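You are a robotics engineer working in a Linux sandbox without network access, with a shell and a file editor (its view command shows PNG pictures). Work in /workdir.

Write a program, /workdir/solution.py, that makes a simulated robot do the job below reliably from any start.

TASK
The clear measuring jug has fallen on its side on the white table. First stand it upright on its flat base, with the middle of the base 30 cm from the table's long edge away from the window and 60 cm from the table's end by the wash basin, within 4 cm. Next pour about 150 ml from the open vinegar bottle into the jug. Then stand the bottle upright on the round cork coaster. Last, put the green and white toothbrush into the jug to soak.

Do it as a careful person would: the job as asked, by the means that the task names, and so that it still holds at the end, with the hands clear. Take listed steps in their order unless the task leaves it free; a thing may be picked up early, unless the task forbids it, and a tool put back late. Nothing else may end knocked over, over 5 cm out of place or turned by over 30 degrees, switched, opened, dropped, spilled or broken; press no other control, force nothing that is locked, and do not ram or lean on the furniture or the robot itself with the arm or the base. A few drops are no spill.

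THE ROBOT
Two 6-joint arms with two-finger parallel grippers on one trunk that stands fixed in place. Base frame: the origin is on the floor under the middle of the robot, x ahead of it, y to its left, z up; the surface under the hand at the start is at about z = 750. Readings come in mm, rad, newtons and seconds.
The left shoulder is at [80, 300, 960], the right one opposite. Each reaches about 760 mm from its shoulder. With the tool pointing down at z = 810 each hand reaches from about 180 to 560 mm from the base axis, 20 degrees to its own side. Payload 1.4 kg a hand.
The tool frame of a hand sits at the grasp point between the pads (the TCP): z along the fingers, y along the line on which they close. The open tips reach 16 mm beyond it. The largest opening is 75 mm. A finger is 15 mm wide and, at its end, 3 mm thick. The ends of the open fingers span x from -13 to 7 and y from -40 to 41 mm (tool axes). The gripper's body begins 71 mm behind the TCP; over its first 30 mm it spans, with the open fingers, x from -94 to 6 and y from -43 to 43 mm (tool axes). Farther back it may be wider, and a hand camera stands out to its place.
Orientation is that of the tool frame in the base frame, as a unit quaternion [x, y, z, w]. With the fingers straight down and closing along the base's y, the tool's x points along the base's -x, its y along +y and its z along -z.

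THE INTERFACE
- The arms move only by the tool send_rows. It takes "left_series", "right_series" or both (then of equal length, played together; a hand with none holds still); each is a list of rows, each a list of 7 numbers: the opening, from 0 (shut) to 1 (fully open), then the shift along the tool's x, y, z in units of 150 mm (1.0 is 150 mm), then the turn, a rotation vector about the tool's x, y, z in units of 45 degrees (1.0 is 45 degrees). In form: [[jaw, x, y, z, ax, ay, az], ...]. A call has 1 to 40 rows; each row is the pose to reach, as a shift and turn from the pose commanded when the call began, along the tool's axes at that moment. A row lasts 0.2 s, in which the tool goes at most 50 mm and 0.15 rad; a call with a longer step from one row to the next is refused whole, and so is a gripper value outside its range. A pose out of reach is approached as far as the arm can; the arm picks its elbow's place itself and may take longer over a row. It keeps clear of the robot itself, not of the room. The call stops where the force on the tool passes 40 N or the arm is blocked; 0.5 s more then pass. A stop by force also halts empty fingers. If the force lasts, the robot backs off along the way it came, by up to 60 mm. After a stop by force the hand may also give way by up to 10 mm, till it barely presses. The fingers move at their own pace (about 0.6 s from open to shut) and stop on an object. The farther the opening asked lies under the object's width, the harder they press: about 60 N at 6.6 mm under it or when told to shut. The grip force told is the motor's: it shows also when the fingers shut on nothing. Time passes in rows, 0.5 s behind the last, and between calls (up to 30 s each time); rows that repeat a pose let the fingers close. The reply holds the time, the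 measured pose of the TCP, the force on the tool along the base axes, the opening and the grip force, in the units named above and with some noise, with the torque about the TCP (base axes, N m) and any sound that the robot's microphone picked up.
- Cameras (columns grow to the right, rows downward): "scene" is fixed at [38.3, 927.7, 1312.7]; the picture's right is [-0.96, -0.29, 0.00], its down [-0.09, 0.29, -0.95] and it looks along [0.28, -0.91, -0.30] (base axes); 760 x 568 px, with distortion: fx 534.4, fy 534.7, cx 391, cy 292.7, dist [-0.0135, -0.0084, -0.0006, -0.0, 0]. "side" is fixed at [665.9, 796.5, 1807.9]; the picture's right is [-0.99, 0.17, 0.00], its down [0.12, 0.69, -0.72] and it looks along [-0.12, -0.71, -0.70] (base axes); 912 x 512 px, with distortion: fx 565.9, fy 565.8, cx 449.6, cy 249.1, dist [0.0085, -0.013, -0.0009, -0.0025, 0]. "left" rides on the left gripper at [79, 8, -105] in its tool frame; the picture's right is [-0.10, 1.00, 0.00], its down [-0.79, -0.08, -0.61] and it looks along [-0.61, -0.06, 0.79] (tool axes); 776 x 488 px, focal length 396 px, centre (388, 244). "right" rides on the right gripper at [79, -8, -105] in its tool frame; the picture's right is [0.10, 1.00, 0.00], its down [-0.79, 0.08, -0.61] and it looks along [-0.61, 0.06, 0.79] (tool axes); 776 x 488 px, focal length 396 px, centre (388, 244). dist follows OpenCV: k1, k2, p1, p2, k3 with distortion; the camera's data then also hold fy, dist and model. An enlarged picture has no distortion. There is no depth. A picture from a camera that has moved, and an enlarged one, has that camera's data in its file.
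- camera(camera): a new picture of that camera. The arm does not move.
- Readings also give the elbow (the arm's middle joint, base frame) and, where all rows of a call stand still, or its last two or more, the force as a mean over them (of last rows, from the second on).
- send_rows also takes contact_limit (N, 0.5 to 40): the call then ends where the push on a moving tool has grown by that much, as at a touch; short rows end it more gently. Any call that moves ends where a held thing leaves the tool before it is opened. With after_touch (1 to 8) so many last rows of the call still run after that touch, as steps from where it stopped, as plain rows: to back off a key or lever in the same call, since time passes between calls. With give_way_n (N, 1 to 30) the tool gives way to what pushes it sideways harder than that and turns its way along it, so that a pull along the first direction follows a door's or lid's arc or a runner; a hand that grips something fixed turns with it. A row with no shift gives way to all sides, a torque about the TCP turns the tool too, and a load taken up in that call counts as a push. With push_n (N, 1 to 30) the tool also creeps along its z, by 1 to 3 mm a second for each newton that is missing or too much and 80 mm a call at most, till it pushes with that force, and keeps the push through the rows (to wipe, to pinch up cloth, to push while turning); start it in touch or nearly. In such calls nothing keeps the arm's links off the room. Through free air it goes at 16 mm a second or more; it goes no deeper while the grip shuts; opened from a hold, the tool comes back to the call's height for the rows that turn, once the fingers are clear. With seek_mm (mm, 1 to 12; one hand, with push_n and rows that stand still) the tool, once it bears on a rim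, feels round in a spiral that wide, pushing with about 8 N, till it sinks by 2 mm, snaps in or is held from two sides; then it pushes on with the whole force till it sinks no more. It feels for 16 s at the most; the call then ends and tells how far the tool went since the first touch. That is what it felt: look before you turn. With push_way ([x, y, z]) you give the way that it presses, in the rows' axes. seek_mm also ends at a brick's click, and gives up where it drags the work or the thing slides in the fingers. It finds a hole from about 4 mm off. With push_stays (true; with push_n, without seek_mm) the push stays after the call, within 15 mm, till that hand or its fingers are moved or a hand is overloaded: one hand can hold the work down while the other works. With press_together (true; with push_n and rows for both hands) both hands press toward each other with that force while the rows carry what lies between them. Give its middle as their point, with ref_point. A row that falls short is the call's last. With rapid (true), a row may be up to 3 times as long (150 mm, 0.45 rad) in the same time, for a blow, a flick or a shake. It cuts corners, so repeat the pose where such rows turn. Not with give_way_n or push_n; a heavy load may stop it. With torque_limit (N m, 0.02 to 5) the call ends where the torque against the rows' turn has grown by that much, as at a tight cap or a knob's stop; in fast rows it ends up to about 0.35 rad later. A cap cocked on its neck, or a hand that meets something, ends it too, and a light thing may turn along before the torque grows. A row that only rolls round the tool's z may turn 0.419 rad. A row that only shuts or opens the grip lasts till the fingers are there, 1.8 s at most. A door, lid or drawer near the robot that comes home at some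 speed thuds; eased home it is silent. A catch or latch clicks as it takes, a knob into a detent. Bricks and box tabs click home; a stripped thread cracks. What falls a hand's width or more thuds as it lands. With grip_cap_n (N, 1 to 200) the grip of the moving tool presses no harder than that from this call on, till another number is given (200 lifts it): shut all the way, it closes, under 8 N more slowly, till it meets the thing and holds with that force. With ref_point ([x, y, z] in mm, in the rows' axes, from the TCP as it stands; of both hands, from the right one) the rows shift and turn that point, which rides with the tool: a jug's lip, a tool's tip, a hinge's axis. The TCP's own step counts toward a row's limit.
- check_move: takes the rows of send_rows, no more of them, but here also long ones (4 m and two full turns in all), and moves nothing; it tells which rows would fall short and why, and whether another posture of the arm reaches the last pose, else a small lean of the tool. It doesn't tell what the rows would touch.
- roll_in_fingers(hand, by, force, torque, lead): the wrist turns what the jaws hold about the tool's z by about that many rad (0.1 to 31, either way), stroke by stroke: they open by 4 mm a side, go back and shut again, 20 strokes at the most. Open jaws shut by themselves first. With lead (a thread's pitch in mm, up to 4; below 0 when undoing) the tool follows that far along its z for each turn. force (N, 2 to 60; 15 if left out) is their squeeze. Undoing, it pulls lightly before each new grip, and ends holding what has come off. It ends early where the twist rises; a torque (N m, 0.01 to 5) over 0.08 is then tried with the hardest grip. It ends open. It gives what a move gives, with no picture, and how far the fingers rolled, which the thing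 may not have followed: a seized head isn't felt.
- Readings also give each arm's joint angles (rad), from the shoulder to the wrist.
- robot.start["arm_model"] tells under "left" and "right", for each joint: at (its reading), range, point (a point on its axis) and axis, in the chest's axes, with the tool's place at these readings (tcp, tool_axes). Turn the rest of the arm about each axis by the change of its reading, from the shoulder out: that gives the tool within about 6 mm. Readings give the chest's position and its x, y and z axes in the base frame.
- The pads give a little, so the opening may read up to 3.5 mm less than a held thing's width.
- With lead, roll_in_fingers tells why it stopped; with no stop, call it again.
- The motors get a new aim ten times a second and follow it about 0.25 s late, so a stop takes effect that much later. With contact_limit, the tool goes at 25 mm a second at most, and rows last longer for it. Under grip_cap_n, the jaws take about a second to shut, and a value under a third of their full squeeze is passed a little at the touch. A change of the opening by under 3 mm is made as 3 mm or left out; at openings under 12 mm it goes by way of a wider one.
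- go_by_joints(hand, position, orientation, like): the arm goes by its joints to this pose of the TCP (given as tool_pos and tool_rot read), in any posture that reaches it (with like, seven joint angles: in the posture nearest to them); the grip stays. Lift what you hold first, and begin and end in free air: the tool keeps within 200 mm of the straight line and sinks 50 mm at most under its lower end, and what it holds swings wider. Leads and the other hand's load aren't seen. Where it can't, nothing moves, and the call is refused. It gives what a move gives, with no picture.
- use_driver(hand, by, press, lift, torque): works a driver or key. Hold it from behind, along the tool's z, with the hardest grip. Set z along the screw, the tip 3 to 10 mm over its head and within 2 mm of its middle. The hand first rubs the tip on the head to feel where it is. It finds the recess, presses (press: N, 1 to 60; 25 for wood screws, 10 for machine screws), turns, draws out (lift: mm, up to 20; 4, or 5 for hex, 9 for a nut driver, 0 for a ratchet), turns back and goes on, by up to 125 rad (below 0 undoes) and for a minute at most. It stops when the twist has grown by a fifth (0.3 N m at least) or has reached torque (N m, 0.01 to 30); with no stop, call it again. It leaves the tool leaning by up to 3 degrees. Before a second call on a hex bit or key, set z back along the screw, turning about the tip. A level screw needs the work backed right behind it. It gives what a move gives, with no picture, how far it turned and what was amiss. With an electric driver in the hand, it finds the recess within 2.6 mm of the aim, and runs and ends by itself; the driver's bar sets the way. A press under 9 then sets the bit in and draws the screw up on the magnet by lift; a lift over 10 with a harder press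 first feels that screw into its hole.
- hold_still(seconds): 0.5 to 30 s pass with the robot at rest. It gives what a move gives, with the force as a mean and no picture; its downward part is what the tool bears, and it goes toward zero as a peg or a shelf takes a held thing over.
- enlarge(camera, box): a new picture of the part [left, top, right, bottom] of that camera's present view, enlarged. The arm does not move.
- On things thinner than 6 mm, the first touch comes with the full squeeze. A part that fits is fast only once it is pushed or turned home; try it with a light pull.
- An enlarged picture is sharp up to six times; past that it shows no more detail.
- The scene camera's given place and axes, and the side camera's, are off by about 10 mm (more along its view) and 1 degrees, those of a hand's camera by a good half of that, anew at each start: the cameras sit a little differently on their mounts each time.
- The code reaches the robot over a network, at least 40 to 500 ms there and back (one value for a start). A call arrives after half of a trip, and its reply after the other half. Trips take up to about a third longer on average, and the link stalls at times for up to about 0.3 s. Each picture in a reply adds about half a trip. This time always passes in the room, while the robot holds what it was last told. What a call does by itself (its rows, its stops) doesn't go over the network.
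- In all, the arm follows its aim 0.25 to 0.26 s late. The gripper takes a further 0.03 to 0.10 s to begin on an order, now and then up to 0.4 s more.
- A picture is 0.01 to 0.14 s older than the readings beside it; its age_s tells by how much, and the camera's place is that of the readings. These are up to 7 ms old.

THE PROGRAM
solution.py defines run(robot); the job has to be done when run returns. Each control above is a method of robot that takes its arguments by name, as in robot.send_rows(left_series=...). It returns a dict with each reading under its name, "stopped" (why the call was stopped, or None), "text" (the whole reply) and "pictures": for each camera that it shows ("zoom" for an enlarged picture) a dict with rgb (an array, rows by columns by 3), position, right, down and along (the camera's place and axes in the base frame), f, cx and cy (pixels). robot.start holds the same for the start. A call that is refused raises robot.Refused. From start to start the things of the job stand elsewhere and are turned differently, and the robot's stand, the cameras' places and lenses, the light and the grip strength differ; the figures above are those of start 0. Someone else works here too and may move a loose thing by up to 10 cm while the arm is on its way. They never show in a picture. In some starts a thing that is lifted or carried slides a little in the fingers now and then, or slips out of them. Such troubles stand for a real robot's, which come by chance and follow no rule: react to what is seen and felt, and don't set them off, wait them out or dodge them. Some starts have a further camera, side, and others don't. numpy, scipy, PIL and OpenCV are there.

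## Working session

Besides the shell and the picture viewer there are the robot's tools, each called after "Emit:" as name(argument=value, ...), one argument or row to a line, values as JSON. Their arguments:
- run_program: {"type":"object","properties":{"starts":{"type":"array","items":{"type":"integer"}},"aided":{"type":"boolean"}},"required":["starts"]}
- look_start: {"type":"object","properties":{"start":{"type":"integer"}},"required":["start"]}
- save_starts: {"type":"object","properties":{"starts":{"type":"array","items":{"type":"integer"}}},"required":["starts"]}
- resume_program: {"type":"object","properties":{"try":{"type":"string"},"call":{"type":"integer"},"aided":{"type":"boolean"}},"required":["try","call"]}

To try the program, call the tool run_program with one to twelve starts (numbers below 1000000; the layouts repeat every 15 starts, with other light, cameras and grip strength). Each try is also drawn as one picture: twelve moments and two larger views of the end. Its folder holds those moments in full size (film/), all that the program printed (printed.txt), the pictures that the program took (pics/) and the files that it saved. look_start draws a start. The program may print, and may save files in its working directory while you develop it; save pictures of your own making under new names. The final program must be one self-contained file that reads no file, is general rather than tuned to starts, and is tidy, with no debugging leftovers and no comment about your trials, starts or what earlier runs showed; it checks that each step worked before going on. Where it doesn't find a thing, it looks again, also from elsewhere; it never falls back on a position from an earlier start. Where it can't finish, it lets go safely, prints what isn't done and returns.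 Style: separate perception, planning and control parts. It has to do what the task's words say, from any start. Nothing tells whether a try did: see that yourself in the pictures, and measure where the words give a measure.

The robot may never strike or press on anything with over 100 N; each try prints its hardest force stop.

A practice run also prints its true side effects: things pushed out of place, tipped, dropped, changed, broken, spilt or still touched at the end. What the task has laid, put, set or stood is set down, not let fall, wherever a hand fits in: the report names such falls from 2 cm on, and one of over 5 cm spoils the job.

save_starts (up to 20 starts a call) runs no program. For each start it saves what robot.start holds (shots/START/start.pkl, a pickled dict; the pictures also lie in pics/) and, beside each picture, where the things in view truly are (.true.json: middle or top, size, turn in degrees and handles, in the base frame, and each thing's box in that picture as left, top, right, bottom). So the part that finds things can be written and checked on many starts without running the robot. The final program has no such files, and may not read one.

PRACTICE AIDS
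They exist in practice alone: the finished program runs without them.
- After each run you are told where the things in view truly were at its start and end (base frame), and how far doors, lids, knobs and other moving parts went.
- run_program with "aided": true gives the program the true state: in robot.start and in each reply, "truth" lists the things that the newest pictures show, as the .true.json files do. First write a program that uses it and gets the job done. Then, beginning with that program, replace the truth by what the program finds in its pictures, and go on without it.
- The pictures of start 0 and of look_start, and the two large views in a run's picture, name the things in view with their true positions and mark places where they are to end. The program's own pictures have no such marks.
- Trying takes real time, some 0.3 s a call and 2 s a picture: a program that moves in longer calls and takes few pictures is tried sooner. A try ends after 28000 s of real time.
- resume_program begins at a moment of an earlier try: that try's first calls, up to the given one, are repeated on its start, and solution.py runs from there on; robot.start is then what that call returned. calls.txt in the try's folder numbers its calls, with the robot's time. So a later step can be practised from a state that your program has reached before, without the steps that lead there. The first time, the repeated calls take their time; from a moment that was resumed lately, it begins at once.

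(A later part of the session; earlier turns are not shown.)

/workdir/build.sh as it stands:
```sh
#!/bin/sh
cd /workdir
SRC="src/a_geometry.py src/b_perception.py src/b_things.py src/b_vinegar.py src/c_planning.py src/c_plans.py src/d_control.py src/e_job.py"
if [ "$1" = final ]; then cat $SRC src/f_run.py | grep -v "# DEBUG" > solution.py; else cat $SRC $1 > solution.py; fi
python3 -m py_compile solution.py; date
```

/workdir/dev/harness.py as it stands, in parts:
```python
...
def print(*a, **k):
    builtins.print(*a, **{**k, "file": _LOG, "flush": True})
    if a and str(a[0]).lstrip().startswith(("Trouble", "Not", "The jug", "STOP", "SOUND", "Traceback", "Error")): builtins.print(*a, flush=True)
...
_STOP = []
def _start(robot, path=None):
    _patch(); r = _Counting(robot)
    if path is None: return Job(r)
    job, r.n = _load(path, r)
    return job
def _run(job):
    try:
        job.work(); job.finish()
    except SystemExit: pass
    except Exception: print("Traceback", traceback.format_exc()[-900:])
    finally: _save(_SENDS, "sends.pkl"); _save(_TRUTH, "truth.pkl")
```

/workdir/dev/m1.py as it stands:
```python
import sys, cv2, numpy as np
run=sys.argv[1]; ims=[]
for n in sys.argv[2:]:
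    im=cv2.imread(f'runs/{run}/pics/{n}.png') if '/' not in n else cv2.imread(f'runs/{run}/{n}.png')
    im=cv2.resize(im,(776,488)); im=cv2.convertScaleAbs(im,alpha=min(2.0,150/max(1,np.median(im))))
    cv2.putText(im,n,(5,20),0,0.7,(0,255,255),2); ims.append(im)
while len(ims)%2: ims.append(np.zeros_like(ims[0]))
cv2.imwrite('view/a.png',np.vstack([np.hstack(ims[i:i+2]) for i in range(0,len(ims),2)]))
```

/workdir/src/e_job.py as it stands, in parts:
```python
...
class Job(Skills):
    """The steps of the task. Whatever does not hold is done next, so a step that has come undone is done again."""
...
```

View /workdir/view/a.png

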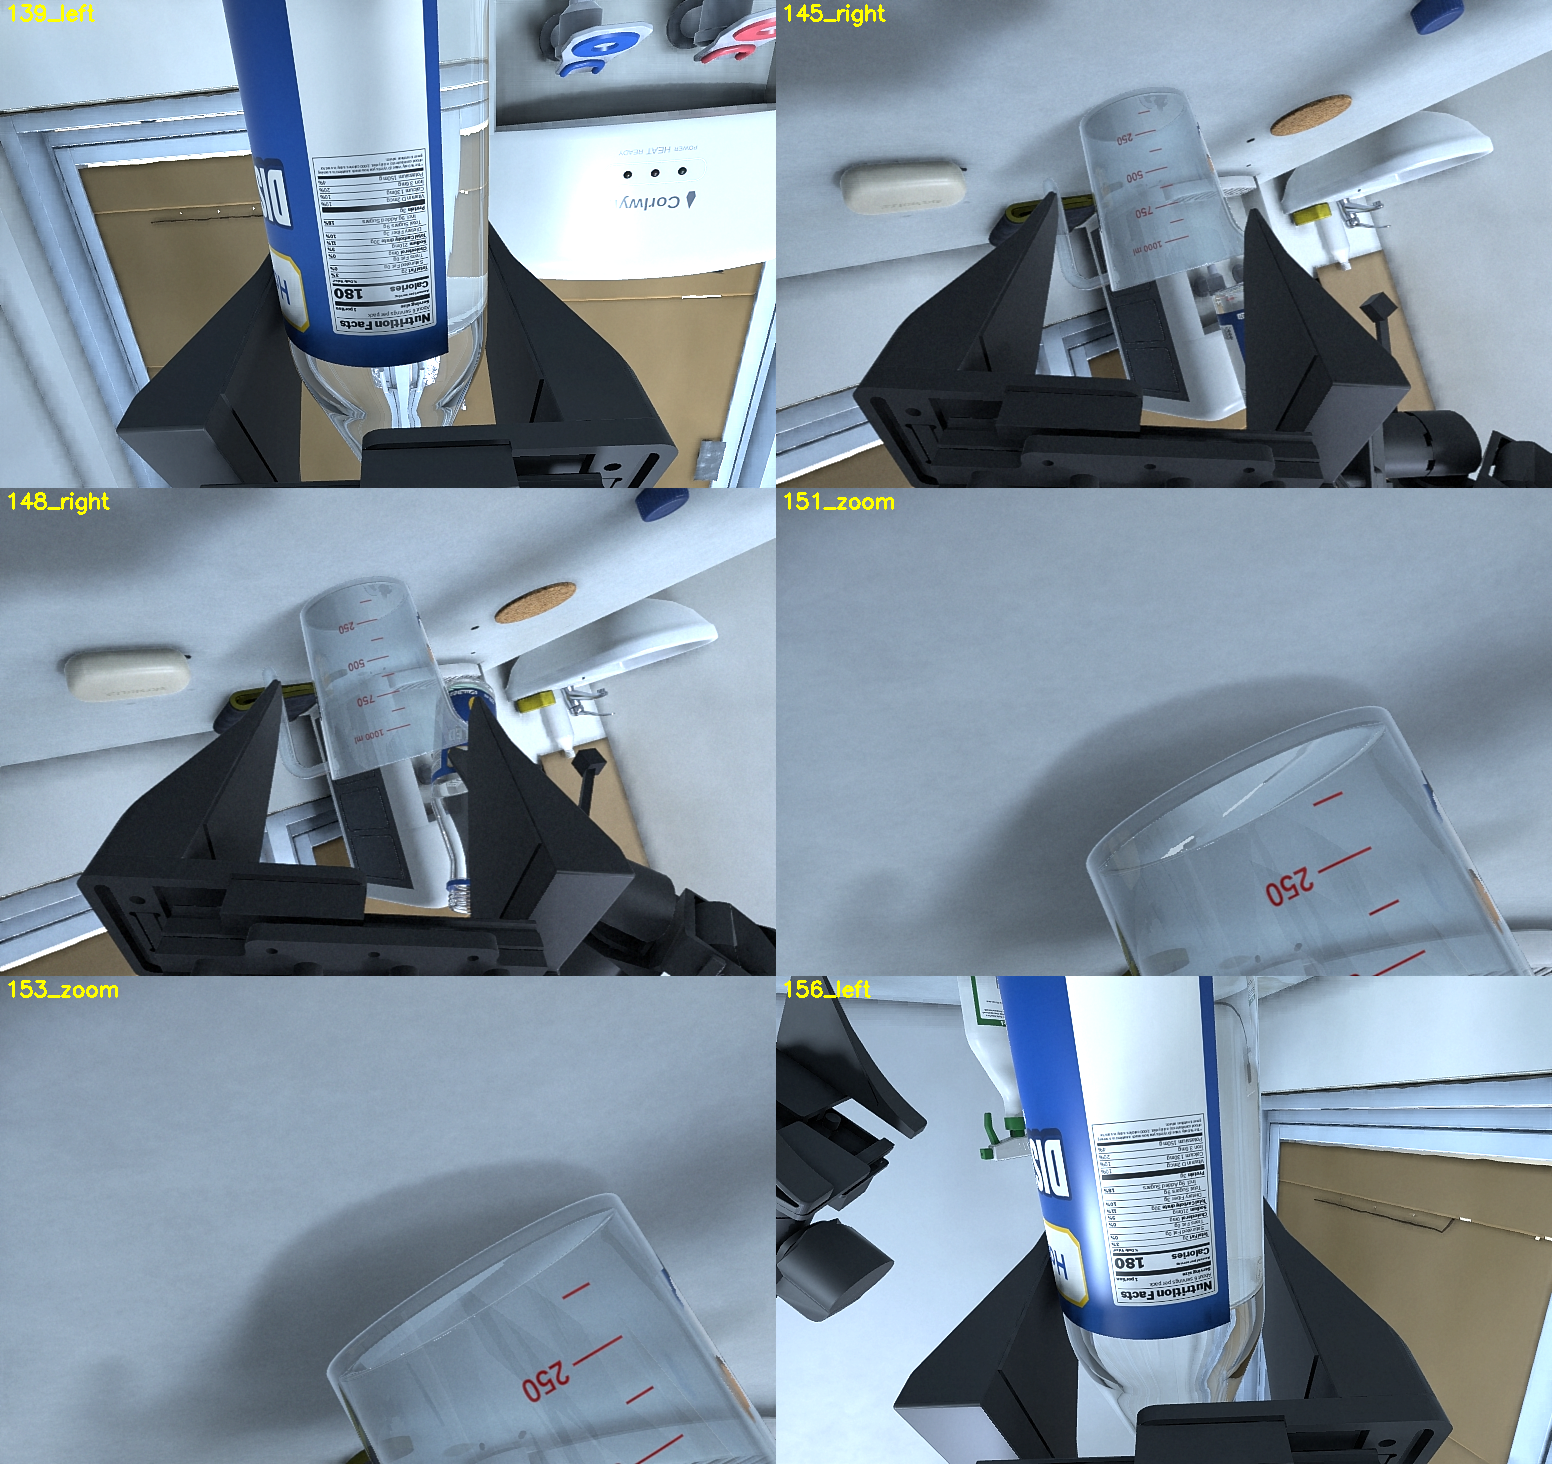

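```bash
cd /workdir && ls dev | tr '\n' ' '; cat dev/harness.py dev/r_full.py; cat dev/v2.py dev/t2.py
```

```text
b1.py b2.py ba0.py ba1.py ba2.py ba3.py cal1.py cal2.py e1.py e2.py e3.py ed.py ex1.py ex2.py ex3.py ex4.py ex_base.py fitjug.py fitshape.py g1.py g10.py g2.py g3.py g4.py g5.py g6.py g7.py g8.py g9.py h1.py h10.py h11.py h2.py h3.py h4.py h5.py h6.py h7.py h8.py h9.py harness.py j1.py j2.py jugcams.pkl kin.py l1.py l2.py l3.py l4.py lay.py ld.py m1.py mont.py o1.py o2.py o3.py off.py p1.py p2.py p3.py p4.py profiles.pkl r1.py r2.py r_dry.py r_full.py s1.py s2.py s3.py s4.py s5.py s6.py s7.py sim.py simall.sh src_bak1 src_bak2 src_bak3 src_bak4 src_bak5 src_bak6 sum.py sv.py t1.py t2.py t3.py t4.py t5.py v1.py v2.py x1.py zooms # ---- development harness ----
import pickle, os, resource, time, traceback
import builtins
_LOG = open("log.txt", "w")
def print(*a, **k):
    builtins.print(*a, **{**k, "file": _LOG, "flush": True})
    if a and str(a[0]).lstrip().startswith(("Trouble", "Not", "The jug", "STOP", "SOUND", "Traceback", "Error")): builtins.print(*a, flush=True)
class _Counting:
    def __init__(s, robot, n=0): s.r, s.n, s.start, s.Refused, s.t = robot, n, robot.start, robot.Refused, 0
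    def __getattr__(s, k):
        f = getattr(s.r, k)
        def call(**kw):
            out = f(**kw); s.n += 1; s.t = out.get("time_s", s.t)
            if out.get("sound"): print("  SOUND", s.n, out["sound"])
            if out.get("truth"): _TRUTH[s.n] = out["truth"]
            return out
        return call
class _P(pickle.Pickler):
    def persistent_id(s, o):
        if isinstance(o, type) and globals().get(o.__name__) is o and o.__module__ == Job.__module__: return o.__name__
        if isinstance(o, _Counting): return "robot"
def _load(path, robot=None):
    u = pickle.Unpickler(open(path, "rb")); u.persistent_load = lambda k: robot if k == "robot" else globals()[k]
    return u.load()
def _save(o, path):
    with open(path, "wb") as f: _P(f).dump(o)
def _checkpoint(job, name):
    r = job.eyes.robot; _save((job, r.n), f"cp_{r.n}.pkl")
    print(f"== {name}: call {r.n}, t {r.t:.0f}, cpu {time.process_time():.0f}, mem {resource.getrusage(0).ru_maxrss >> 10}", flush=True)
_SENDS, _TRUTH = [], {}
def _patch():
    send, mask = Arm.send, Eyes.mask
    def logged(s, commands, **kw):
        q0, c0 = s.reading, s.kinematics.inverse(s.command)[0]; out = send(s, commands, **kw)
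        _SENDS.append((s.robot.n, s.side, s.load, q0, c0, s.kinematics.inverse(commands)[0], s.reading, out, s.reply[s.side + "_contact_force"], s.reply[s.side + "_moment"], s.opening)); return out
    Arm.send = logged
    def masked(s, view):
        mask(s, view); os.makedirs("views", exist_ok=True)
        _save((view, dict(s.scene.poses), {k: (a.pose, a.held, a.holds) for k, a in s.arms.items()}), f"views/{s.robot.n:04d}.pkl")
    Eyes.mask = masked
    def wrap(name):
        f = getattr(Job, name)
        def g(s, *a, **k):
            _checkpoint(s, name)
            if name in _STOP: raise SystemExit
            return f(s, *a, **k)
        setattr(Job, name, g)
    for name in ("stand_jug", "pour", "put_bottle", "soak_brush", "finish"): wrap(name)
_STOP = []
def _start(robot, path=None):
    _patch(); r = _Counting(robot)
    if path is None: return Job(r)
    job, r.n = _load(path, r)
    return job
def _run(job):
    try:
        job.work(); job.finish()
    except SystemExit: pass
    except Exception: print("Traceback", traceback.format_exc()[-900:])
    finally: _save(_SENDS, "sends.pkl"); _save(_TRUTH, "truth.pkl")
def run(robot):
    _run(_start(robot))
exec(open('/workdir/dev/h10.py').read().split("E=collections")[0])
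tiles=[]
for run,n,name,views,tool,held in cases():
    if name!='bottle' or len(views)<2 or not any(a in run for a in sys.argv[1:]): continue
    tied(run,n,views[1]); o=bottle_outline; T=fit_hold(views,o,tool,held,3); d=inverse(tool)@T@inverse(held)
    print(run,n,d[:3,3].round(),np.degrees(turn_of(d)).round(),[[round(float(merit([v],o,X[None])[0]),2) for v in views]+[round(float(label_score([v],X[None])[0]),2) for v in views] for X in (tool@held,T)])
    for v in views:
        im=np.clip(v.rgb[...,::-1]*1.4,0,255).astype(np.uint8); im[v.mask==0]=im[v.mask==0]*0.6; draw(v,o,tool@held,im,(255,0,255)); draw(v,o,T,im,(0,255,0)); cv2.putText(im,run[4:]+' %d'%n,(10,20),0,0.7,(0,0,255)); tiles.append(im)
sheet(tiles,2)
exec(open('/workdir/dev/off.py').read())
run,word,a,b=sys.argv[1],sys.argv[2],int(sys.argv[3]),int(sys.argv[4])
T=pickle.load(open(f'runs/{run}/truth.pkl','rb')); S={s[0]:s for s in pickle.load(open(f'runs/{run}/sends.pkl','rb'))}
job,_=load(sorted(glob.glob(f'runs/{run}/cp_*.pkl'),key=lambda f:abs(int(f.split('_')[-1][:-4])-a))[0])
for n in range(a,b+1):
    line=f'{n} '
    if n in S:
        _,side,ld,q0,c0,c,q,stop,F,M,op=S[n]; P=job.calibration.tool(side,q,ld); line+=f"{side[0]} {P[:3,3].round()} z{P[:3,2].round(2)} ld{ld:.2f} F{np.round(F)} op{op} {stop or ''}"
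    line+=' '.join(f" {t['name'][:7]} {t['centre']} y{t.get('yaw')} t{t.get('tilt')}" for t in T.get(n,[]) if any(w in t['name'] for w in word.split(',')))
    print(line)
```

```bash
cd /workdir && cp solution.py dev/final_v1.py && cat > dev/r_peek.py <<'EOF'
def run(robot):
    import pickle
    s = robot.start
    print({k: s[k] for k in s if k.startswith(("left", "right")) })
    out = {"start": {k: v for k, v in s.items() if k != "pictures"}}
    for cam in ("scene", "side", "left", "right"):
        try:
            r = robot.camera(camera=cam)
        except robot.Refused:
            continue
        out[cam] = r.get("truth")
        for t in r.get("truth") or []:
            if "jug" in t["name"] or "vinegar" in t["name"]: print(cam, {k: v for k, v in t.items() if k not in ("box",)})
    pickle.dump(out, open("peek.pkl", "wb"))
EOF
cp dev/r_peek.py solution.py
```

```text
(no output)
```

Emit:
resume_program(
  try="032_start102",
  call=122,
  aided=true,
)

```text
start 102: the program ran to its end; ended at 289 s after 4 calls; force stops 0; side effects: vinegar tipped; jug is still touched; vinegar is still touched; picture: runs/033_start102/film.png
truly, at the start (base frame, mm): measuring jug middle [423.0, -183.0, 798.0], turned -81.0 degrees; white table top [720.0, -140.0, 750.0], turned -90.0 degrees; vinegar bottle middle [547.0, 166.0, 866.0], turned -8.0 degrees; coaster middle [541.0, 314.0, 753.0], turned 1.0 degrees; old toothbrush middle [263.0, -388.0, 758.0], turned 79.0 degrees; lid middle [364.0, 220.0, 759.0], turned -90.0 degrees; spray bottle trigger middle [514.0, -408.0, 975.0], turned to -0.0 degrees (shut 0.0, open 20.0); spray bottle middle [549.0, -420.0, 885.0], turned -20.0 degrees; dry dropping middle [611.0, 278.0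, 752.0], turned -35.0 degrees; bar of soap middle [649.0, -120.0, 765.0], turned -90.0 degrees; blue cold water paddle middle [750.0, 298.0, 950.0], turned to -0.0 degrees (shut 0.0, open 20.0); dry dropping middle [650.0, -74.0, 751.0], turned -110.0 degrees; red hot water paddle middle [754.0, 401.0, 950.0], turned to -0.0 degrees (shut 0.0, open 20.0); drip tray grille middle [782.0, 352.0, 778.0], turned -92.0 degrees; drip tray middle [782.0, 352.0, 768.0], turned -92.0 degrees
truly, at the end (base frame, mm): measuring jug middle [559.0, 61.0, 835.0], turned -56.0 degrees; white table top [720.0, -140.0, 750.0], turned -90.0 degrees; vinegar bottle middle [562.0, 141.0, 926.0], turned -46.0 degrees; coaster middle [541.0, 314.0, 753.0], turned 1.0 degrees; old toothbrush middle [263.0, -388.0, 758.0], turned 79.0 degrees; blue cold water paddle middle [750.0, 298.0, 950.0], turned to -0.0 degrees (shut 0.0, open 20.0); lid middle [364.0, 220.0, 759.0], turned -90.0 degrees; bar of soap middle [649.0, -120.0, 765.0], turned -90.0 degrees; red hot water paddle middle [754.0, 401.0, 950.0], turned to -0.0 degrees (shut 0.0, open 20.0); drip tray grille middle [782.0, 352.0, 778.0], turned -92.0 degrees; drip tray middle [782.0, 352.0, 768.0], turned -92.0 degrees; grey and yellow cloth middle [873.0, 73.0, 761.0], its own corners [[791.0, 140.0, 753.0], [742.0, 145.0, 753.0], [850.0, 178.0, 753.0], [782.0, 105.0, 758.0]], 32% lying open; spray bottle trigger middle [514.0, -408.0, 975.0], turned to -0.0 degrees (shut 0.0, open 20.0); spray bottle middle [549.0, -420.0, 885.0], turned -20.0 degrees; water dispenser middle [890.0, 347.0, 942.0], turned -92.0 degrees; dry dropping middle [777.0, 420.0, 1135.0], turned -39.0 degrees
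truly, parts that move: spray bottle trigger turns from 0 (shut) to 20 (open) degrees: -0 at the start, -0 to -0 on the way, -0 at the end; blue cold water paddle turns from 0 (shut) to 20 (open) degrees: -0 at the start, -0 to -0 on the way, -0 at the end; red hot water paddle turns from 0 (shut) to 20 (open) degrees: -0 at the start, -0 to -0 on the way, -0 at the end
{'left_tool_pos': [563.4, 134.6, 944.0], 'left_tool_rot': [0.643, 0.624, 0.217, 0.387], 'left_contact_force': [-4.5, 2.8, -3.3], 'left_mean force': [-4.0, 3.3, -4.15], 'left_moment': [-0.25, -0.08, -0.03], 'left_width': 63.6, 'left_grasp_force': 47.4, 'left_joint angles': [0.431, 0.391, 0.0, 1.848, -0.012, 1.682, -1.225], 'left_elbow': [169.9, 250.0, 1204.0], 'right_tool_pos': [398.0, -75.2, 870.2], 'right_tool_rot': [-0.164, 0.903, 0.246, 0.313], 'right_contact_force': [-1.2, -0.2, 0.0], 'right_mean force': [-1.8, -0.08, 0.05], 'right_moment': [0.01, -0.03, -0.04], 'right_width': 74.9, 'right_grasp_force': 0.0, 'right_joint angles': [0.449, 0.194, 0.0, 2.274, -0.103, 1.285, 0.208], 'right_elbow': [124.1, -269.0, 1219.0], "left joints allow a turn about the tool's z of": [0.698, -3.316]}
scene {'name': 'measuring jug', 'centre': [559.0, 61.0, 835.0], 'size': [173.0, 120.0, 145.0], 'yaw': -56.0, 'tilt': 15, 'foot_top_z': [738.0, 933.0], 'handles': [[604.0, -2.0, 858.0]]}
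scene {'name': 'vinegar bottle', 'centre': [562.0, 141.0, 926.0], 'size': [66.0, 66.0, 233.0], 'yaw': -46.0, 'tilt': 67, 'foot_top_z': [837.0, 1015.0]}
side {'name': 'measuring jug', 'centre': [559.0, 61.0, 835.0], 'size': [173.0, 120.0, 145.0], 'yaw': -56.0, 'tilt': 15, 'foot_top_z': [738.0, 933.0], 'handles': [[604.0, -2.0, 858.0]]}
side {'name': 'vinegar bottle', 'centre': [562.0, 141.0, 926.0], 'size': [66.0, 66.0, 233.0], 'yaw': -46.0, 'tilt': 67, 'foot_top_z': [837.0, 1015.0]}
left {'name': 'measuring jug', 'centre': [559.0, 61.0, 835.0], 'size': [173.0, 120.0, 145.0], 'yaw': -56.0, 'tilt': 15, 'foot_top_z': [738.0, 933.0], 'handles': [[604.0, -2.0, 858.0]]}
left {'name': 'vinegar bottle', 'centre': [562.0, 141.0, 926.0], 'size': [66.0, 66.0, 233.0], 'yaw': -46.0, 'tilt': 67, 'foot_top_z': [837.0, 1015.0]}
right {'name': 'measuring jug', 'centre': [559.0, 61.0, 835.0], 'size': [173.0, 120.0, 145.0], 'yaw': -56.0, 'tilt': 15, 'foot_top_z': [738.0, 933.0], 'handles': [[604.0, -2.0, 858.0]]}
right {'name': 'vinegar bottle', 'centre': [562.0, 141.0, 926.0], 'size': [66.0, 66.0, 233.0], 'yaw': -46.0, 'tilt': 67, 'foot_top_z': [837.0, 1015.0]}
```

```bash
cd /workdir && ls runs/033_start102/pics runs/033_start102/film; cd runs/033_start102/pics; python3 - <<'EOF'
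import cv2,glob,numpy as np
fs=sorted(glob.glob('*.png'))[-4:]
ims=[cv2.convertScaleAbs(cv2.resize(cv2.imread(f),(900,600)),alpha=1.4) for f in fs]
print(fs)
cv2.imwrite('/workdir/view/a.png',np.vstack([np.hstack(ims[:2]),np.hstack(ims[2:])]))
EOF
```

```text
runs/033_start102/film:
00_0s.png
01_17s.png
02_29s.png
03_46s.png
04_65s.png
05_90s.png
06_136s.png
07_160s.png
08_192s.png
09_236s.png
10_268s.png
11_289s.png

runs/033_start102/pics:
152_scene.json
152_scene.png
153_side.json
153_side.png
154_left.json
154_left.png
155_right.json
155_right.png
['152_scene.png', '153_side.png', '154_left.png', '155_right.png']
```

View /workdir/view/a.png

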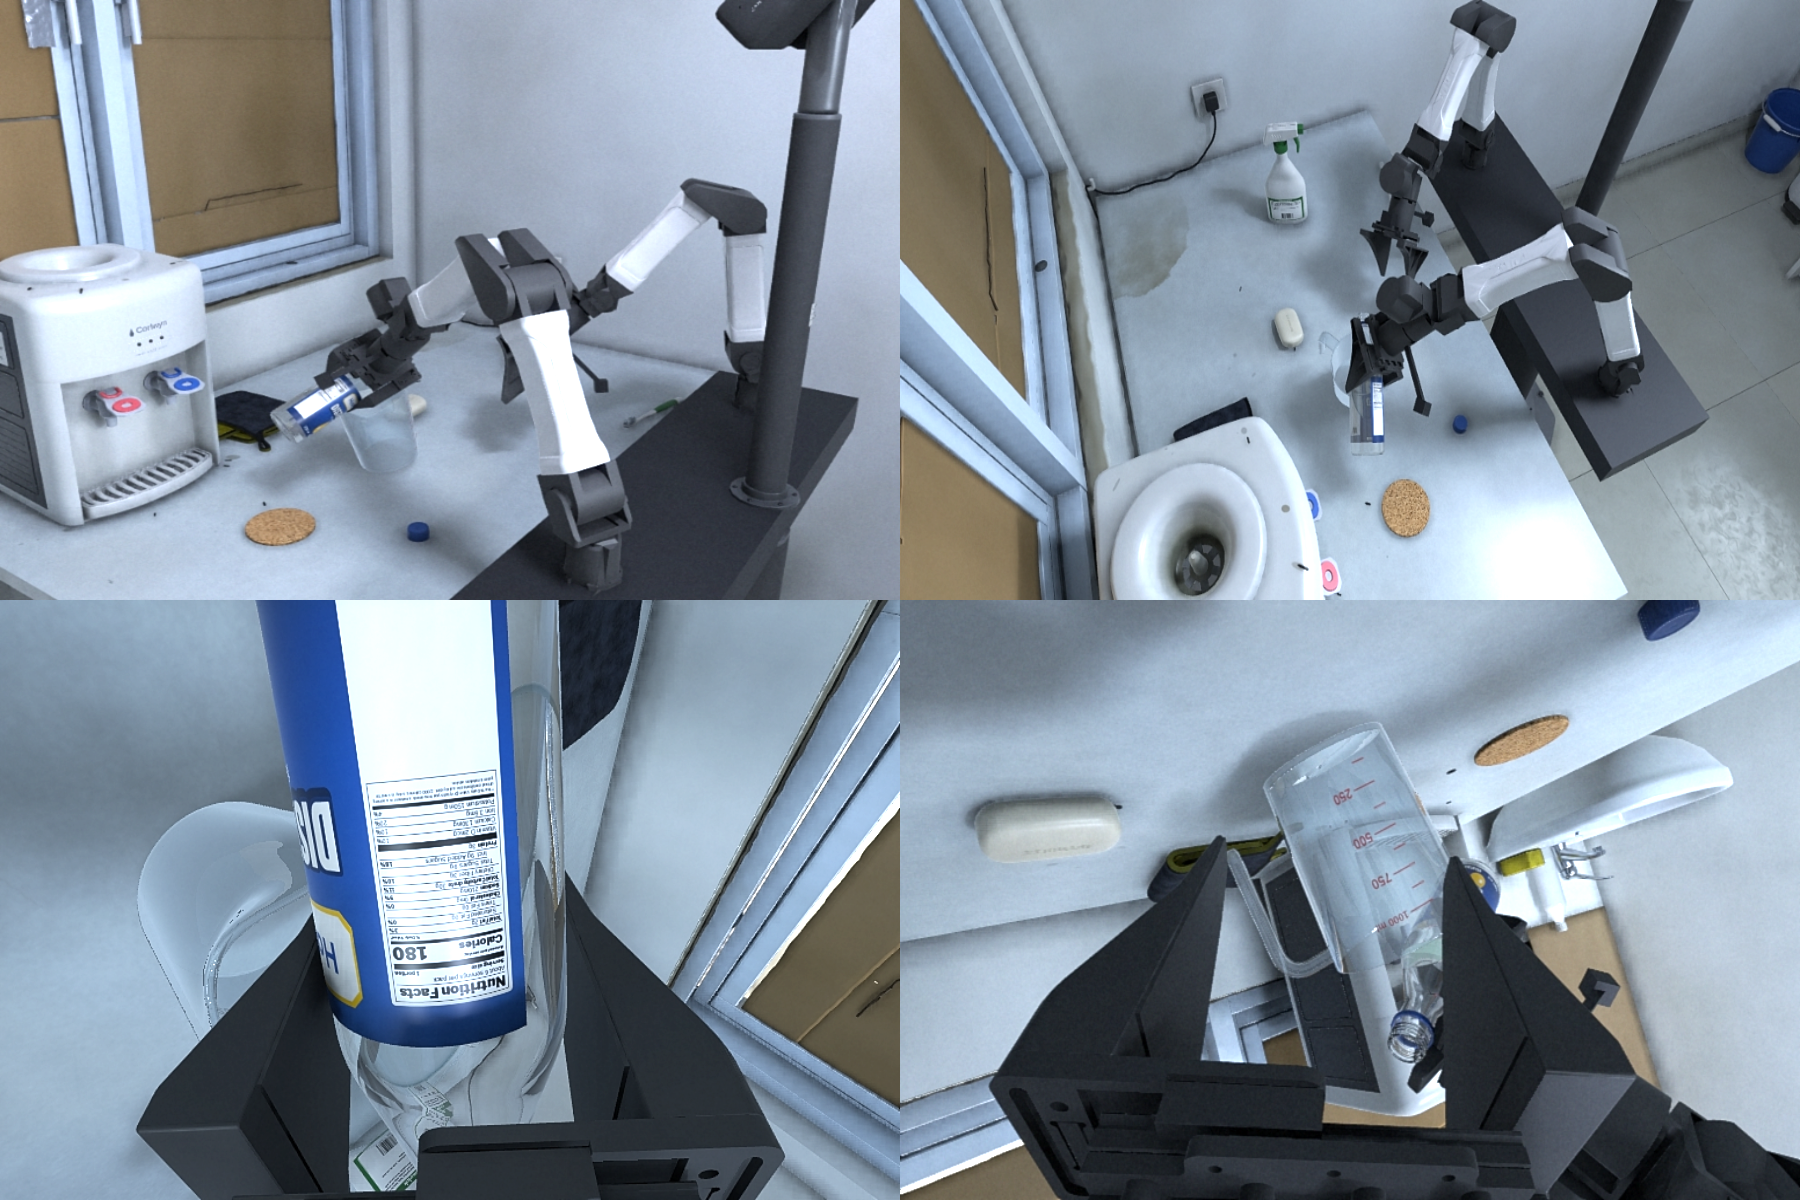

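Emit:
resume_program(
  try="032_start102",
  call=121,
  aided=true,
)

```text
start 102: the program ran to its end; ended at 283 s after 4 calls; force stops 0; side effects: vinegar tipped; jug is still touched; vinegar is still touched; picture: runs/034_start102/film.png
truly, at the start (base frame, mm): measuring jug middle [423.0, -183.0, 798.0], turned -81.0 degrees; white table top [720.0, -140.0, 750.0], turned -90.0 degrees; vinegar bottle middle [547.0, 166.0, 866.0], turned -8.0 degrees; coaster middle [541.0, 314.0, 753.0], turned 1.0 degrees; old toothbrush middle [263.0, -388.0, 758.0], turned 79.0 degrees; lid middle [364.0, 220.0, 759.0], turned -90.0 degrees; spray bottle trigger middle [514.0, -408.0, 975.0], turned to -0.0 degrees (shut 0.0, open 20.0); spray bottle middle [549.0, -420.0, 885.0], turned -20.0 degrees; dry dropping middle [611.0, 278.0, 752.0], turned -35.0 degrees; bar of soap middle [649.0, -120.0, 765.0], turned -90.0 degrees; blue cold water paddle middle [750.0, 298.0, 950.0], turned to -0.0 degrees (shut 0.0, open 20.0); dry dropping middle [650.0, -74.0, 751.0], turned -110.0 degrees; red hot water paddle middle [754.0, 401.0, 950.0], turned to -0.0 degrees (shut 0.0, open 20.0); drip tray grille middle [782.0, 352.0, 778.0], turned -92.0 degrees; drip tray middle [782.0, 352.0, 768.0], turned -92.0 degrees
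truly, at the end (base frame, mm): measuring jug middle [562.0, 42.0, 822.0], turned -47.0 degrees; white table top [720.0, -140.0, 750.0], turned -90.0 degrees; vinegar bottle middle [556.0, 124.0, 934.0], turned -62.0 degrees; coaster middle [541.0, 314.0, 753.0], turned 1.0 degrees; old toothbrush middle [263.0, -388.0, 758.0], turned 79.0 degrees; blue cold water paddle middle [750.0, 298.0, 950.0], turned to -0.0 degrees (shut 0.0, open 20.0); lid middle [364.0, 220.0, 759.0], turned -90.0 degrees; bar of soap middle [649.0, -120.0, 765.0], turned -90.0 degrees; red hot water paddle middle [754.0, 401.0, 950.0], turned to -0.0 degrees (shut 0.0, open 20.0); drip tray grille middle [782.0, 352.0, 778.0], turned -92.0 degrees; grey and yellow cloth middle [873.0, 73.0, 761.0], its own corners [[791.0, 140.0, 753.0], [742.0, 145.0, 753.0], [850.0, 178.0, 753.0], [782.0, 105.0, 758.0]], 32% lying open; drip tray middle [782.0, 352.0, 768.0], turned -92.0 degrees; spray bottle trigger middle [514.0, -408.0, 975.0], turned to -0.0 degrees (shut 0.0, open 20.0); spray bottle middle [549.0, -420.0, 885.0], turned -20.0 degrees; water dispenser middle [890.0, 347.0, 942.0], turned -92.0 degrees; dry dropping middle [777.0, 420.0, 1135.0], turned -39.0 degrees
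truly, parts that move: spray bottle trigger turns from 0 (shut) to 20 (open) degrees: -0 at the start, -0 to -0 on the way, -0 at the end; blue cold water paddle turns from 0 (shut) to 20 (open) degrees: -0 at the start, -0 to -0 on the way, -0 at the end; red hot water paddle turns from 0 (shut) to 20 (open) degrees: -0 at the start, -0 to -0 on the way, -0 at the end
{'left_tool_pos': [556.1, 116.2, 954.4], 'left_tool_rot': [0.581, 0.653, -0.005, 0.486], 'left_contact_force': [-4.3, 2.1, -5.4], 'left_moment': [-0.21, -0.07, -0.08], 'left_width': 64.0, 'left_grasp_force': 50.2, 'left_joint angles': [0.307, 0.346, 0.0, 1.857, -0.035, 1.21, -0.955], 'left_elbow': [164.1, 267.2, 1208.0], 'right_tool_pos': [397.7, -75.2, 870.3], 'right_tool_rot': [-0.164, 0.903, 0.246, 0.312], 'right_contact_force': [-2.0, -0.1, 0.0], 'right_moment': [0.01, -0.03, -0.04], 'right_width': 74.9, 'right_grasp_force': 0.0, 'right_joint angles': [0.45, 0.194, 0.0, 2.274, -0.103, 1.286, 0.208], 'right_elbow': [124.1, -269.0, 1219.0]}
scene {'name': 'measuring jug', 'centre': [562.0, 42.0, 822.0], 'size': [173.0, 120.0, 145.0], 'yaw': -47.0, 'tilt': 0, 'foot_top_z': [750.0, 895.0], 'handles': [[617.0, -17.0, 830.0]]}
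scene {'name': 'vinegar bottle', 'centre': [556.0, 124.0, 934.0], 'size': [66.0, 66.0, 233.0], 'yaw': -62.0, 'tilt': 39, 'foot_top_z': [815.0, 1054.0]}
side {'name': 'measuring jug', 'centre': [562.0, 42.0, 822.0], 'size': [173.0, 120.0, 145.0], 'yaw': -47.0, 'tilt': 0, 'foot_top_z': [750.0, 895.0], 'handles': [[617.0, -17.0, 830.0]]}
side {'name': 'vinegar bottle', 'centre': [556.0, 124.0, 934.0], 'size': [66.0, 66.0, 233.0], 'yaw': -62.0, 'tilt': 39, 'foot_top_z': [815.0, 1054.0]}
left {'name': 'measuring jug', 'centre': [562.0, 42.0, 822.0], 'size': [173.0, 120.0, 145.0], 'yaw': -47.0, 'tilt': 0, 'foot_top_z': [750.0, 895.0], 'handles': [[617.0, -17.0, 830.0]]}
left {'name': 'vinegar bottle', 'centre': [556.0, 124.0, 934.0], 'size': [66.0, 66.0, 233.0], 'yaw': -62.0, 'tilt': 39, 'foot_top_z': [815.0, 1054.0]}
right {'name': 'measuring jug', 'centre': [562.0, 42.0, 822.0], 'size': [173.0, 120.0, 145.0], 'yaw': -47.0, 'tilt': 0, 'foot_top_z': [750.0, 895.0], 'handles': [[617.0, -17.0, 830.0]]}
right {'name': 'vinegar bottle', 'centre': [556.0, 124.0, 934.0], 'size': [66.0, 66.0, 233.0], 'yaw': -62.0, 'tilt': 39, 'foot_top_z': [815.0, 1054.0]}
```

```bash
cd /workdir && cat > dev/r_pour.py <<'EOF'
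def run(robot):
    job = _start(robot)
    pour = Job.pour
    def once(s):
        _STOP.extend(["stand_jug", "put_bottle", "finish"])
        return pour(s)
    Job.pour = once
    _run(job)
EOF
./build.sh "dev/harness.py dev/r_pour.py"
```

```text
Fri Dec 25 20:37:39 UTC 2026
```

Emit:
run_program(
  starts=[102],
  aided=true,
)

```text
start 102: the program ran to its end; ended at 355 s after 163 calls; force stops 0; side effects: vinegar is still touched; picture: runs/035_start102/film.png
truly, at the start (base frame, mm): measuring jug middle [423.0, -183.0, 798.0], turned -81.0 degrees; white table top [720.0, -140.0, 750.0], turned -90.0 degrees; vinegar bottle middle [547.0, 166.0, 866.0], turned -8.0 degrees; coaster middle [541.0, 314.0, 753.0], turned 1.0 degrees; old toothbrush middle [263.0, -388.0, 758.0], turned 79.0 degrees; lid middle [364.0, 220.0, 759.0], turned -90.0 degrees; spray bottle trigger middle [514.0, -408.0, 975.0], turned to -0.0 degrees (shut 0.0, open 20.0); spray bottle middle [549.0, -420.0, 885.0], turned -20.0 degrees; dry dropping middle [611.0, 278.0, 752.0], turned -35.0 degrees; bar of soap middle [649.0, -120.0, 765.0], turned -90.0 degrees; blue cold water paddle middle [750.0, 298.0, 950.0], turned to -0.0 degrees (shut 0.0, open 20.0); dry dropping middle [650.0, -74.0, 751.0], turned -110.0 degrees; red hot water paddle middle [754.0, 401.0, 950.0], turned to -0.0 degrees (shut 0.0, open 20.0); drip tray grille middle [782.0, 352.0, 778.0], turned -92.0 degrees; drip tray middle [782.0, 352.0, 768.0], turned -92.0 degrees
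truly, at the end (base frame, mm): measuring jug middle [516.0, 1.0, 822.0], turned -2.0 degrees; white table top [720.0, -140.0, 750.0], turned -90.0 degrees; vinegar bottle middle [548.0, 135.0, 1030.0], turned -73.0 degrees; coaster middle [541.0, 314.0, 753.0], turned 1.0 degrees; old toothbrush middle [263.0, -388.0, 758.0], turned 79.0 degrees; blue cold water paddle middle [750.0, 298.0, 950.0], turned to -0.0 degrees (shut 0.0, open 20.0); bar of soap middle [649.0, -120.0, 765.0], turned -90.0 degrees; lid middle [364.0, 220.0, 759.0], turned -90.0 degrees; red hot water paddle middle [754.0, 401.0, 950.0], turned to -0.0 degrees (shut 0.0, open 20.0); spray bottle trigger middle [514.0, -408.0, 975.0], turned to -0.0 degrees (shut 0.0, open 20.0); dry dropping middle [777.0, 420.0, 1135.0], turned -39.0 degrees; spray bottle middle [549.0, -420.0, 885.0], turned -20.0 degrees; drip tray grille middle [782.0, 352.0, 778.0], turned -92.0 degrees; drip tray middle [782.0, 352.0, 768.0], turned -92.0 degrees; grey and yellow cloth middle [873.0, 73.0, 761.0], its own corners [[791.0, 140.0, 753.0], [742.0, 145.0, 753.0], [850.0, 178.0, 753.0], [782.0, 105.0, 758.0]], 32% lying open; water dispenser middle [890.0, 347.0, 942.0], turned -92.0 degrees
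truly, parts that move: spray bottle trigger turns from 0 (shut) to 20 (open) degrees: -0 at the start, -0 to -0 on the way, -0 at the end; blue cold water paddle turns from 0 (shut) to 20 (open) degrees: -0 at the start, -0 to -0 on the way, -0 at the end; red hot water paddle turns from 0 (shut) to 20 (open) degrees: -0 at the start, -0 to -0 on the way, -0 at the end
  STOP stopped in row 17 (left hand): the arm was blocked; the commanded pose is now the measured one 4
  STOP stopped in row 25 (left hand): the arm was blocked; the commanded pose is now the measured one 60
```

```bash
cd /workdir && cut -c1-250 runs/035_start102/log.txt; python3 dev/t2.py 035_start102 jug,vinegar 90 125 | cut -c1-230; python3 dev/m1.py 032_start102 116_left 121_left 126_left 130_left 145_right 148_right
```

```text
  found jug [ 497. -134.  801.] 15 0.35
  found bottle [535. 190. 750.] 15 0.55
  found coaster [522. 339. 750.] 15 0.47
  found sprayer [ 575. -392.  750.] 15 False
  found brush [ 282. -380.  755.] 15 0.65
== stand_jug: call 56, t 100, cpu 45, mem 387
  plans jug [1.3, -1.0]
  move 1.4 load 0.00
  recheck jug [-1.7  1.4  0. ] 0.6 0.63
  move 3.6 4.5 1.4 load 0.00
  recheck jug [ 0.5 -0.4  0. ] 0.69 0.61
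  move 5.9 2.2 1.8 load 0.00
  hold jug False [1. 1. 3.] [ 3. -0.  1.] 0.44 4.7
  move 6.4 1.1 load 0.12
  hold jug True [-5.  1.  8.] [  4. -20.   1.] 0.55 4.3
  move 1.8 load 0.12
  down [-0.7  1.9 -1.5] 0.1
  found jug [498.  25. 750.] 2 0.39
== pour: call 97, t 214, cpu 62, mem 387
  plans bottle [1.3, -1.0]
  move 0.4 load 0.00
  recheck bottle [-2.1  4.8  2. ] 0.55 0.76
  move 2.6 load 0.00
  recheck bottle [-0.2 -0.1  0.8] 0.55 0.72
  move 1.6 load 0.00
  STOP stopped in row 17 (left hand): the arm was blocked; the commanded pose is now the measured one 4
  STOP stopped in row 25 (left hand): the arm was blocked; the commanded pose is now the measured one 60
  hold bottle False [-0. -1. -1.] [-0.  0.  1.] 0.6 64.0
  recheck jug [3.6 3.  0. ] 0.5 0.89
  recheck jug [0.  0.4 0. ] 0.53 0.88
  hold bottle True [ 0.  1. -3.] [-1.  0.  4.] 0.62 64.0
  gauge 0.52 2.25
71.0:0/32/3.0s 74.0:0/47/2.9s 77.0:0/55/2.8s 79.0:0/47/2.8s 81.0:0/46/2.6s 83.0:0/41/3.0s 85.0:0/42/2.7s 87.0:15/43/2.7s 87.7:0/29/2.5s 88.9:15/29/2.5s 89.9:34/26/2.5s 90.2:15/17/2.5s 90.4:15/11/2.5s 
  settled 41 load 0.76
92.4:60/14/4.6s 94.2:100/29/2.5s 94.7:123/20/2.5s 94.8:140/11/2.6s 
  settled 142 load 0.65
== put_bottle: call 163, t 354, cpu 87, mem 387
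90 l [ 390.   20. 1040.] z[ 0.2  -0.22 -0.95] ld0.00 F[-0.  0. -2.] op74.9  measuri [516.0, 1.0, 822.0] y-2.0 t0  vinegar [547.0, 166.0, 866.0] y-8.0 t0
91 l [ 390.   20. 1039.] z[ 0.2  -0.22 -0.95] ld0.00 F[-0.  0.  0.] op74.9  measuri [516.0, 1.0, 822.0] y-2.0 t0  vinegar [547.0, 166.0, 866.0] y-8.0 t0
92  measuri [516.0, 1.0, 822.0] y-2.0 t0  vinegar [547.0, 166.0, 866.0] y-8.0 t0
93  measuri [516.0, 1.0, 822.0] y-2.0 t0  vinegar [547.0, 166.0, 866.0] y-8.0 t0
94 l [ 450.  111. 1042.] z[ 0.31 -0.1  -0.95] ld0.00 F[ 1. -0.  2.] op74.9  measuri [516.0, 1.0, 822.0] y-2.0 t0  vinegar [547.0, 166.0, 866.0] y-8.0 t0
95 l [ 449.  110. 1042.] z[ 0.31 -0.1  -0.94] ld0.00 F[-4.  4. -4.] op74.9  measuri [516.0, 1.0, 822.0] y-2.0 t0  vinegar [547.0, 166.0, 866.0] y-8.0 t0
96  measuri [516.0, 1.0, 822.0] y-2.0 t0  vinegar [547.0, 166.0, 866.0] y-8.0 t0
97  measuri [516.0, 1.0, 822.0] y-2.0 t0  vinegar [547.0, 166.0, 866.0] y-8.0 t0
98 l [457. 191. 880.] z[ 0.95  0.   -0.31] ld0.00 F[ 2. -1. -2.] op74.9  measuri [516.0, 1.0, 822.0] y-2.0 t0  vinegar [547.0, 166.0, 866.0] y-8.0 t0
99 l [457. 191. 881.] z[ 0.95 -0.   -0.31] ld0.00 F[-1. -1. -0.] op74.9  measuri [516.0, 1.0, 822.0] y-2.0 t0  vinegar [547.0, 166.0, 866.0] y-8.0 t0
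100  measuri [516.0, 1.0, 822.0] y-2.0 t0  vinegar [547.0, 166.0, 866.0] y-8.0 t0
101  measuri [516.0, 1.0, 822.0] y-2.0 t0  vinegar [547.0, 166.0, 866.0] y-8.0 t0
102 l [488. 194. 876.] z[ 0.95 -0.   -0.3 ] ld0.00 F[-5.  2.  3.] op74.9  measuri [516.0, 1.0, 822.0] y-2.0 t0  vinegar [547.0, 166.0, 866.0] y-8.0 t0
103  measuri [516.0, 1.0, 822.0] y-2.0 t0  vinegar [547.0, 166.0, 866.0] y-8.0 t0
104  measuri [516.0, 1.0, 822.0] y-2.0 t0  vinegar [547.0, 166.0, 866.0] y-8.0 t0
105 l [536. 194. 859.] z[ 0.95 -0.   -0.31] ld0.00 F[-5.  1.  3.] op74.9  measuri [516.0, 1.0, 822.0] y-2.0 t0  vinegar [547.0, 166.0, 866.0] y-8.0 t0
106 l [536. 195. 858.] z[ 0.95  0.   -0.31] ld0.00 F[-3.  1.  1.] op64.4  measuri [516.0, 1.0, 822.0] y-2.0 t0  vinegar [547.0, 166.0, 867.0] y-8.0 t0
107  measuri [516.0, 1.0, 822.0] y-2.0 t0  vinegar [548.0, 165.0, 867.0] y-8.0 t0
108 l [537. 195. 858.] z[ 0.95  0.   -0.31] ld0.68 F[-4.  2. -8.] op64.4  measuri [516.0, 1.0, 822.0] y-2.0 t0  vinegar [548.0, 164.0, 867.0] y-8.0 t0
109  measuri [516.0, 1.0, 822.0] y-2.0 t0  vinegar [528.0, 171.0, 986.0] y-8.0 t11
110 l [ 540.  193. 1019.] z[ 0.94 -0.   -0.33] ld0.68 F[  1.  -1. -11.] op64.0  measuri [516.0, 1.0, 822.0] y-2.0 t0  vinegar [547.0, 163.0, 1028.0] y-11.0 t1
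111  measuri [516.0, 1.0, 822.0] y-2.0 t0  vinegar [548.0, 163.0, 1030.0] y-11.0 t1
112  measuri [516.0, 1.0, 822.0] y-2.0 t0  vinegar [548.0, 163.0, 1030.0] y-11.0 t1
113 l [ 538.  150. 1028.] z[ 0.48 -0.82 -0.3 ] ld0.74 F[-3.  0. -8.] op64.0  measuri [516.0, 1.0, 822.0] y-2.0 t0  vinegar [547.0, 129.0, 1038.0] y-70.0 t2
114 r [391. -48. 877.] z[ 0.48  0.6  -0.64] ld0.00 F[1. 0. 3.] op74.9  measuri [516.0, 1.0, 822.0] y-2.0 t0  vinegar [547.0, 129.0, 1038.0] y-70.0 t2
115 r [391. -50. 876.] z[ 0.48  0.59 -0.65] ld0.00 F[-6. -2. -0.] op74.9  measuri [516.0, 1.0, 822.0] y-2.0 t0  vinegar [547.0, 129.0, 1039.0] y-70.0 t2
116  measuri [516.0, 1.0, 822.0] y-2.0 t0  vinegar [548.0, 129.0, 1039.0] y-70.0 t2
117  measuri [516.0, 1.0, 822.0] y-2.0 t0  vinegar [548.0, 129.0, 1039.0] y-70.0 t2
118 l [538. 146. 911.] z[ 0.57 -0.49 -0.66] ld0.70 F[-5.  2. -8.] op64.0  measuri [516.0, 1.0, 822.0] y-2.0 t0  vinegar [548.0, 120.0, 923.0] y-63.0 t39
119  measuri [516.0, 1.0, 822.0] y-2.0 t0  vinegar [548.0, 120.0, 923.0] y-63.0 t39
120  measuri [516.0, 1.0, 822.0] y-2.0 t0  vinegar [548.0, 120.0, 923.0] y-63.0 t39
121 l [543. 161. 901.] z[ 0.65 -0.16 -0.75] ld0.63 F[-4.  3. -8.] op64.0  measuri [516.0, 1.0, 822.0] y-2.0 t0  vinegar [551.0, 130.0, 912.0] y-45.0 t64
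122  measuri [516.0, 1.0, 822.0] y-2.0 t0  vinegar [551.0, 130.0, 912.0] y-45.0 t64
123 l [543. 166. 901.] z[ 0.65 -0.11 -0.75] ld0.78 F[-3.  2. -7.] op64.0  measuri [516.0, 1.0, 822.0] y-2.0 t0  vinegar [552.0, 134.0, 913.0] y-42.0 t68
124  measuri [516.0, 1.0, 822.0] y-2.0 t0  vinegar [552.0, 134.0, 913.0] y-42.0 t68
125 l [543. 168. 904.] z[ 0.66 -0.07 -0.75] ld0.77 F[-5.  4. -8.] op64.0  measuri [516.0, 1.0, 822.0] y-2.0 t0  vinegar [552.0, 136.0, 915.0] y-40.0 t70
```

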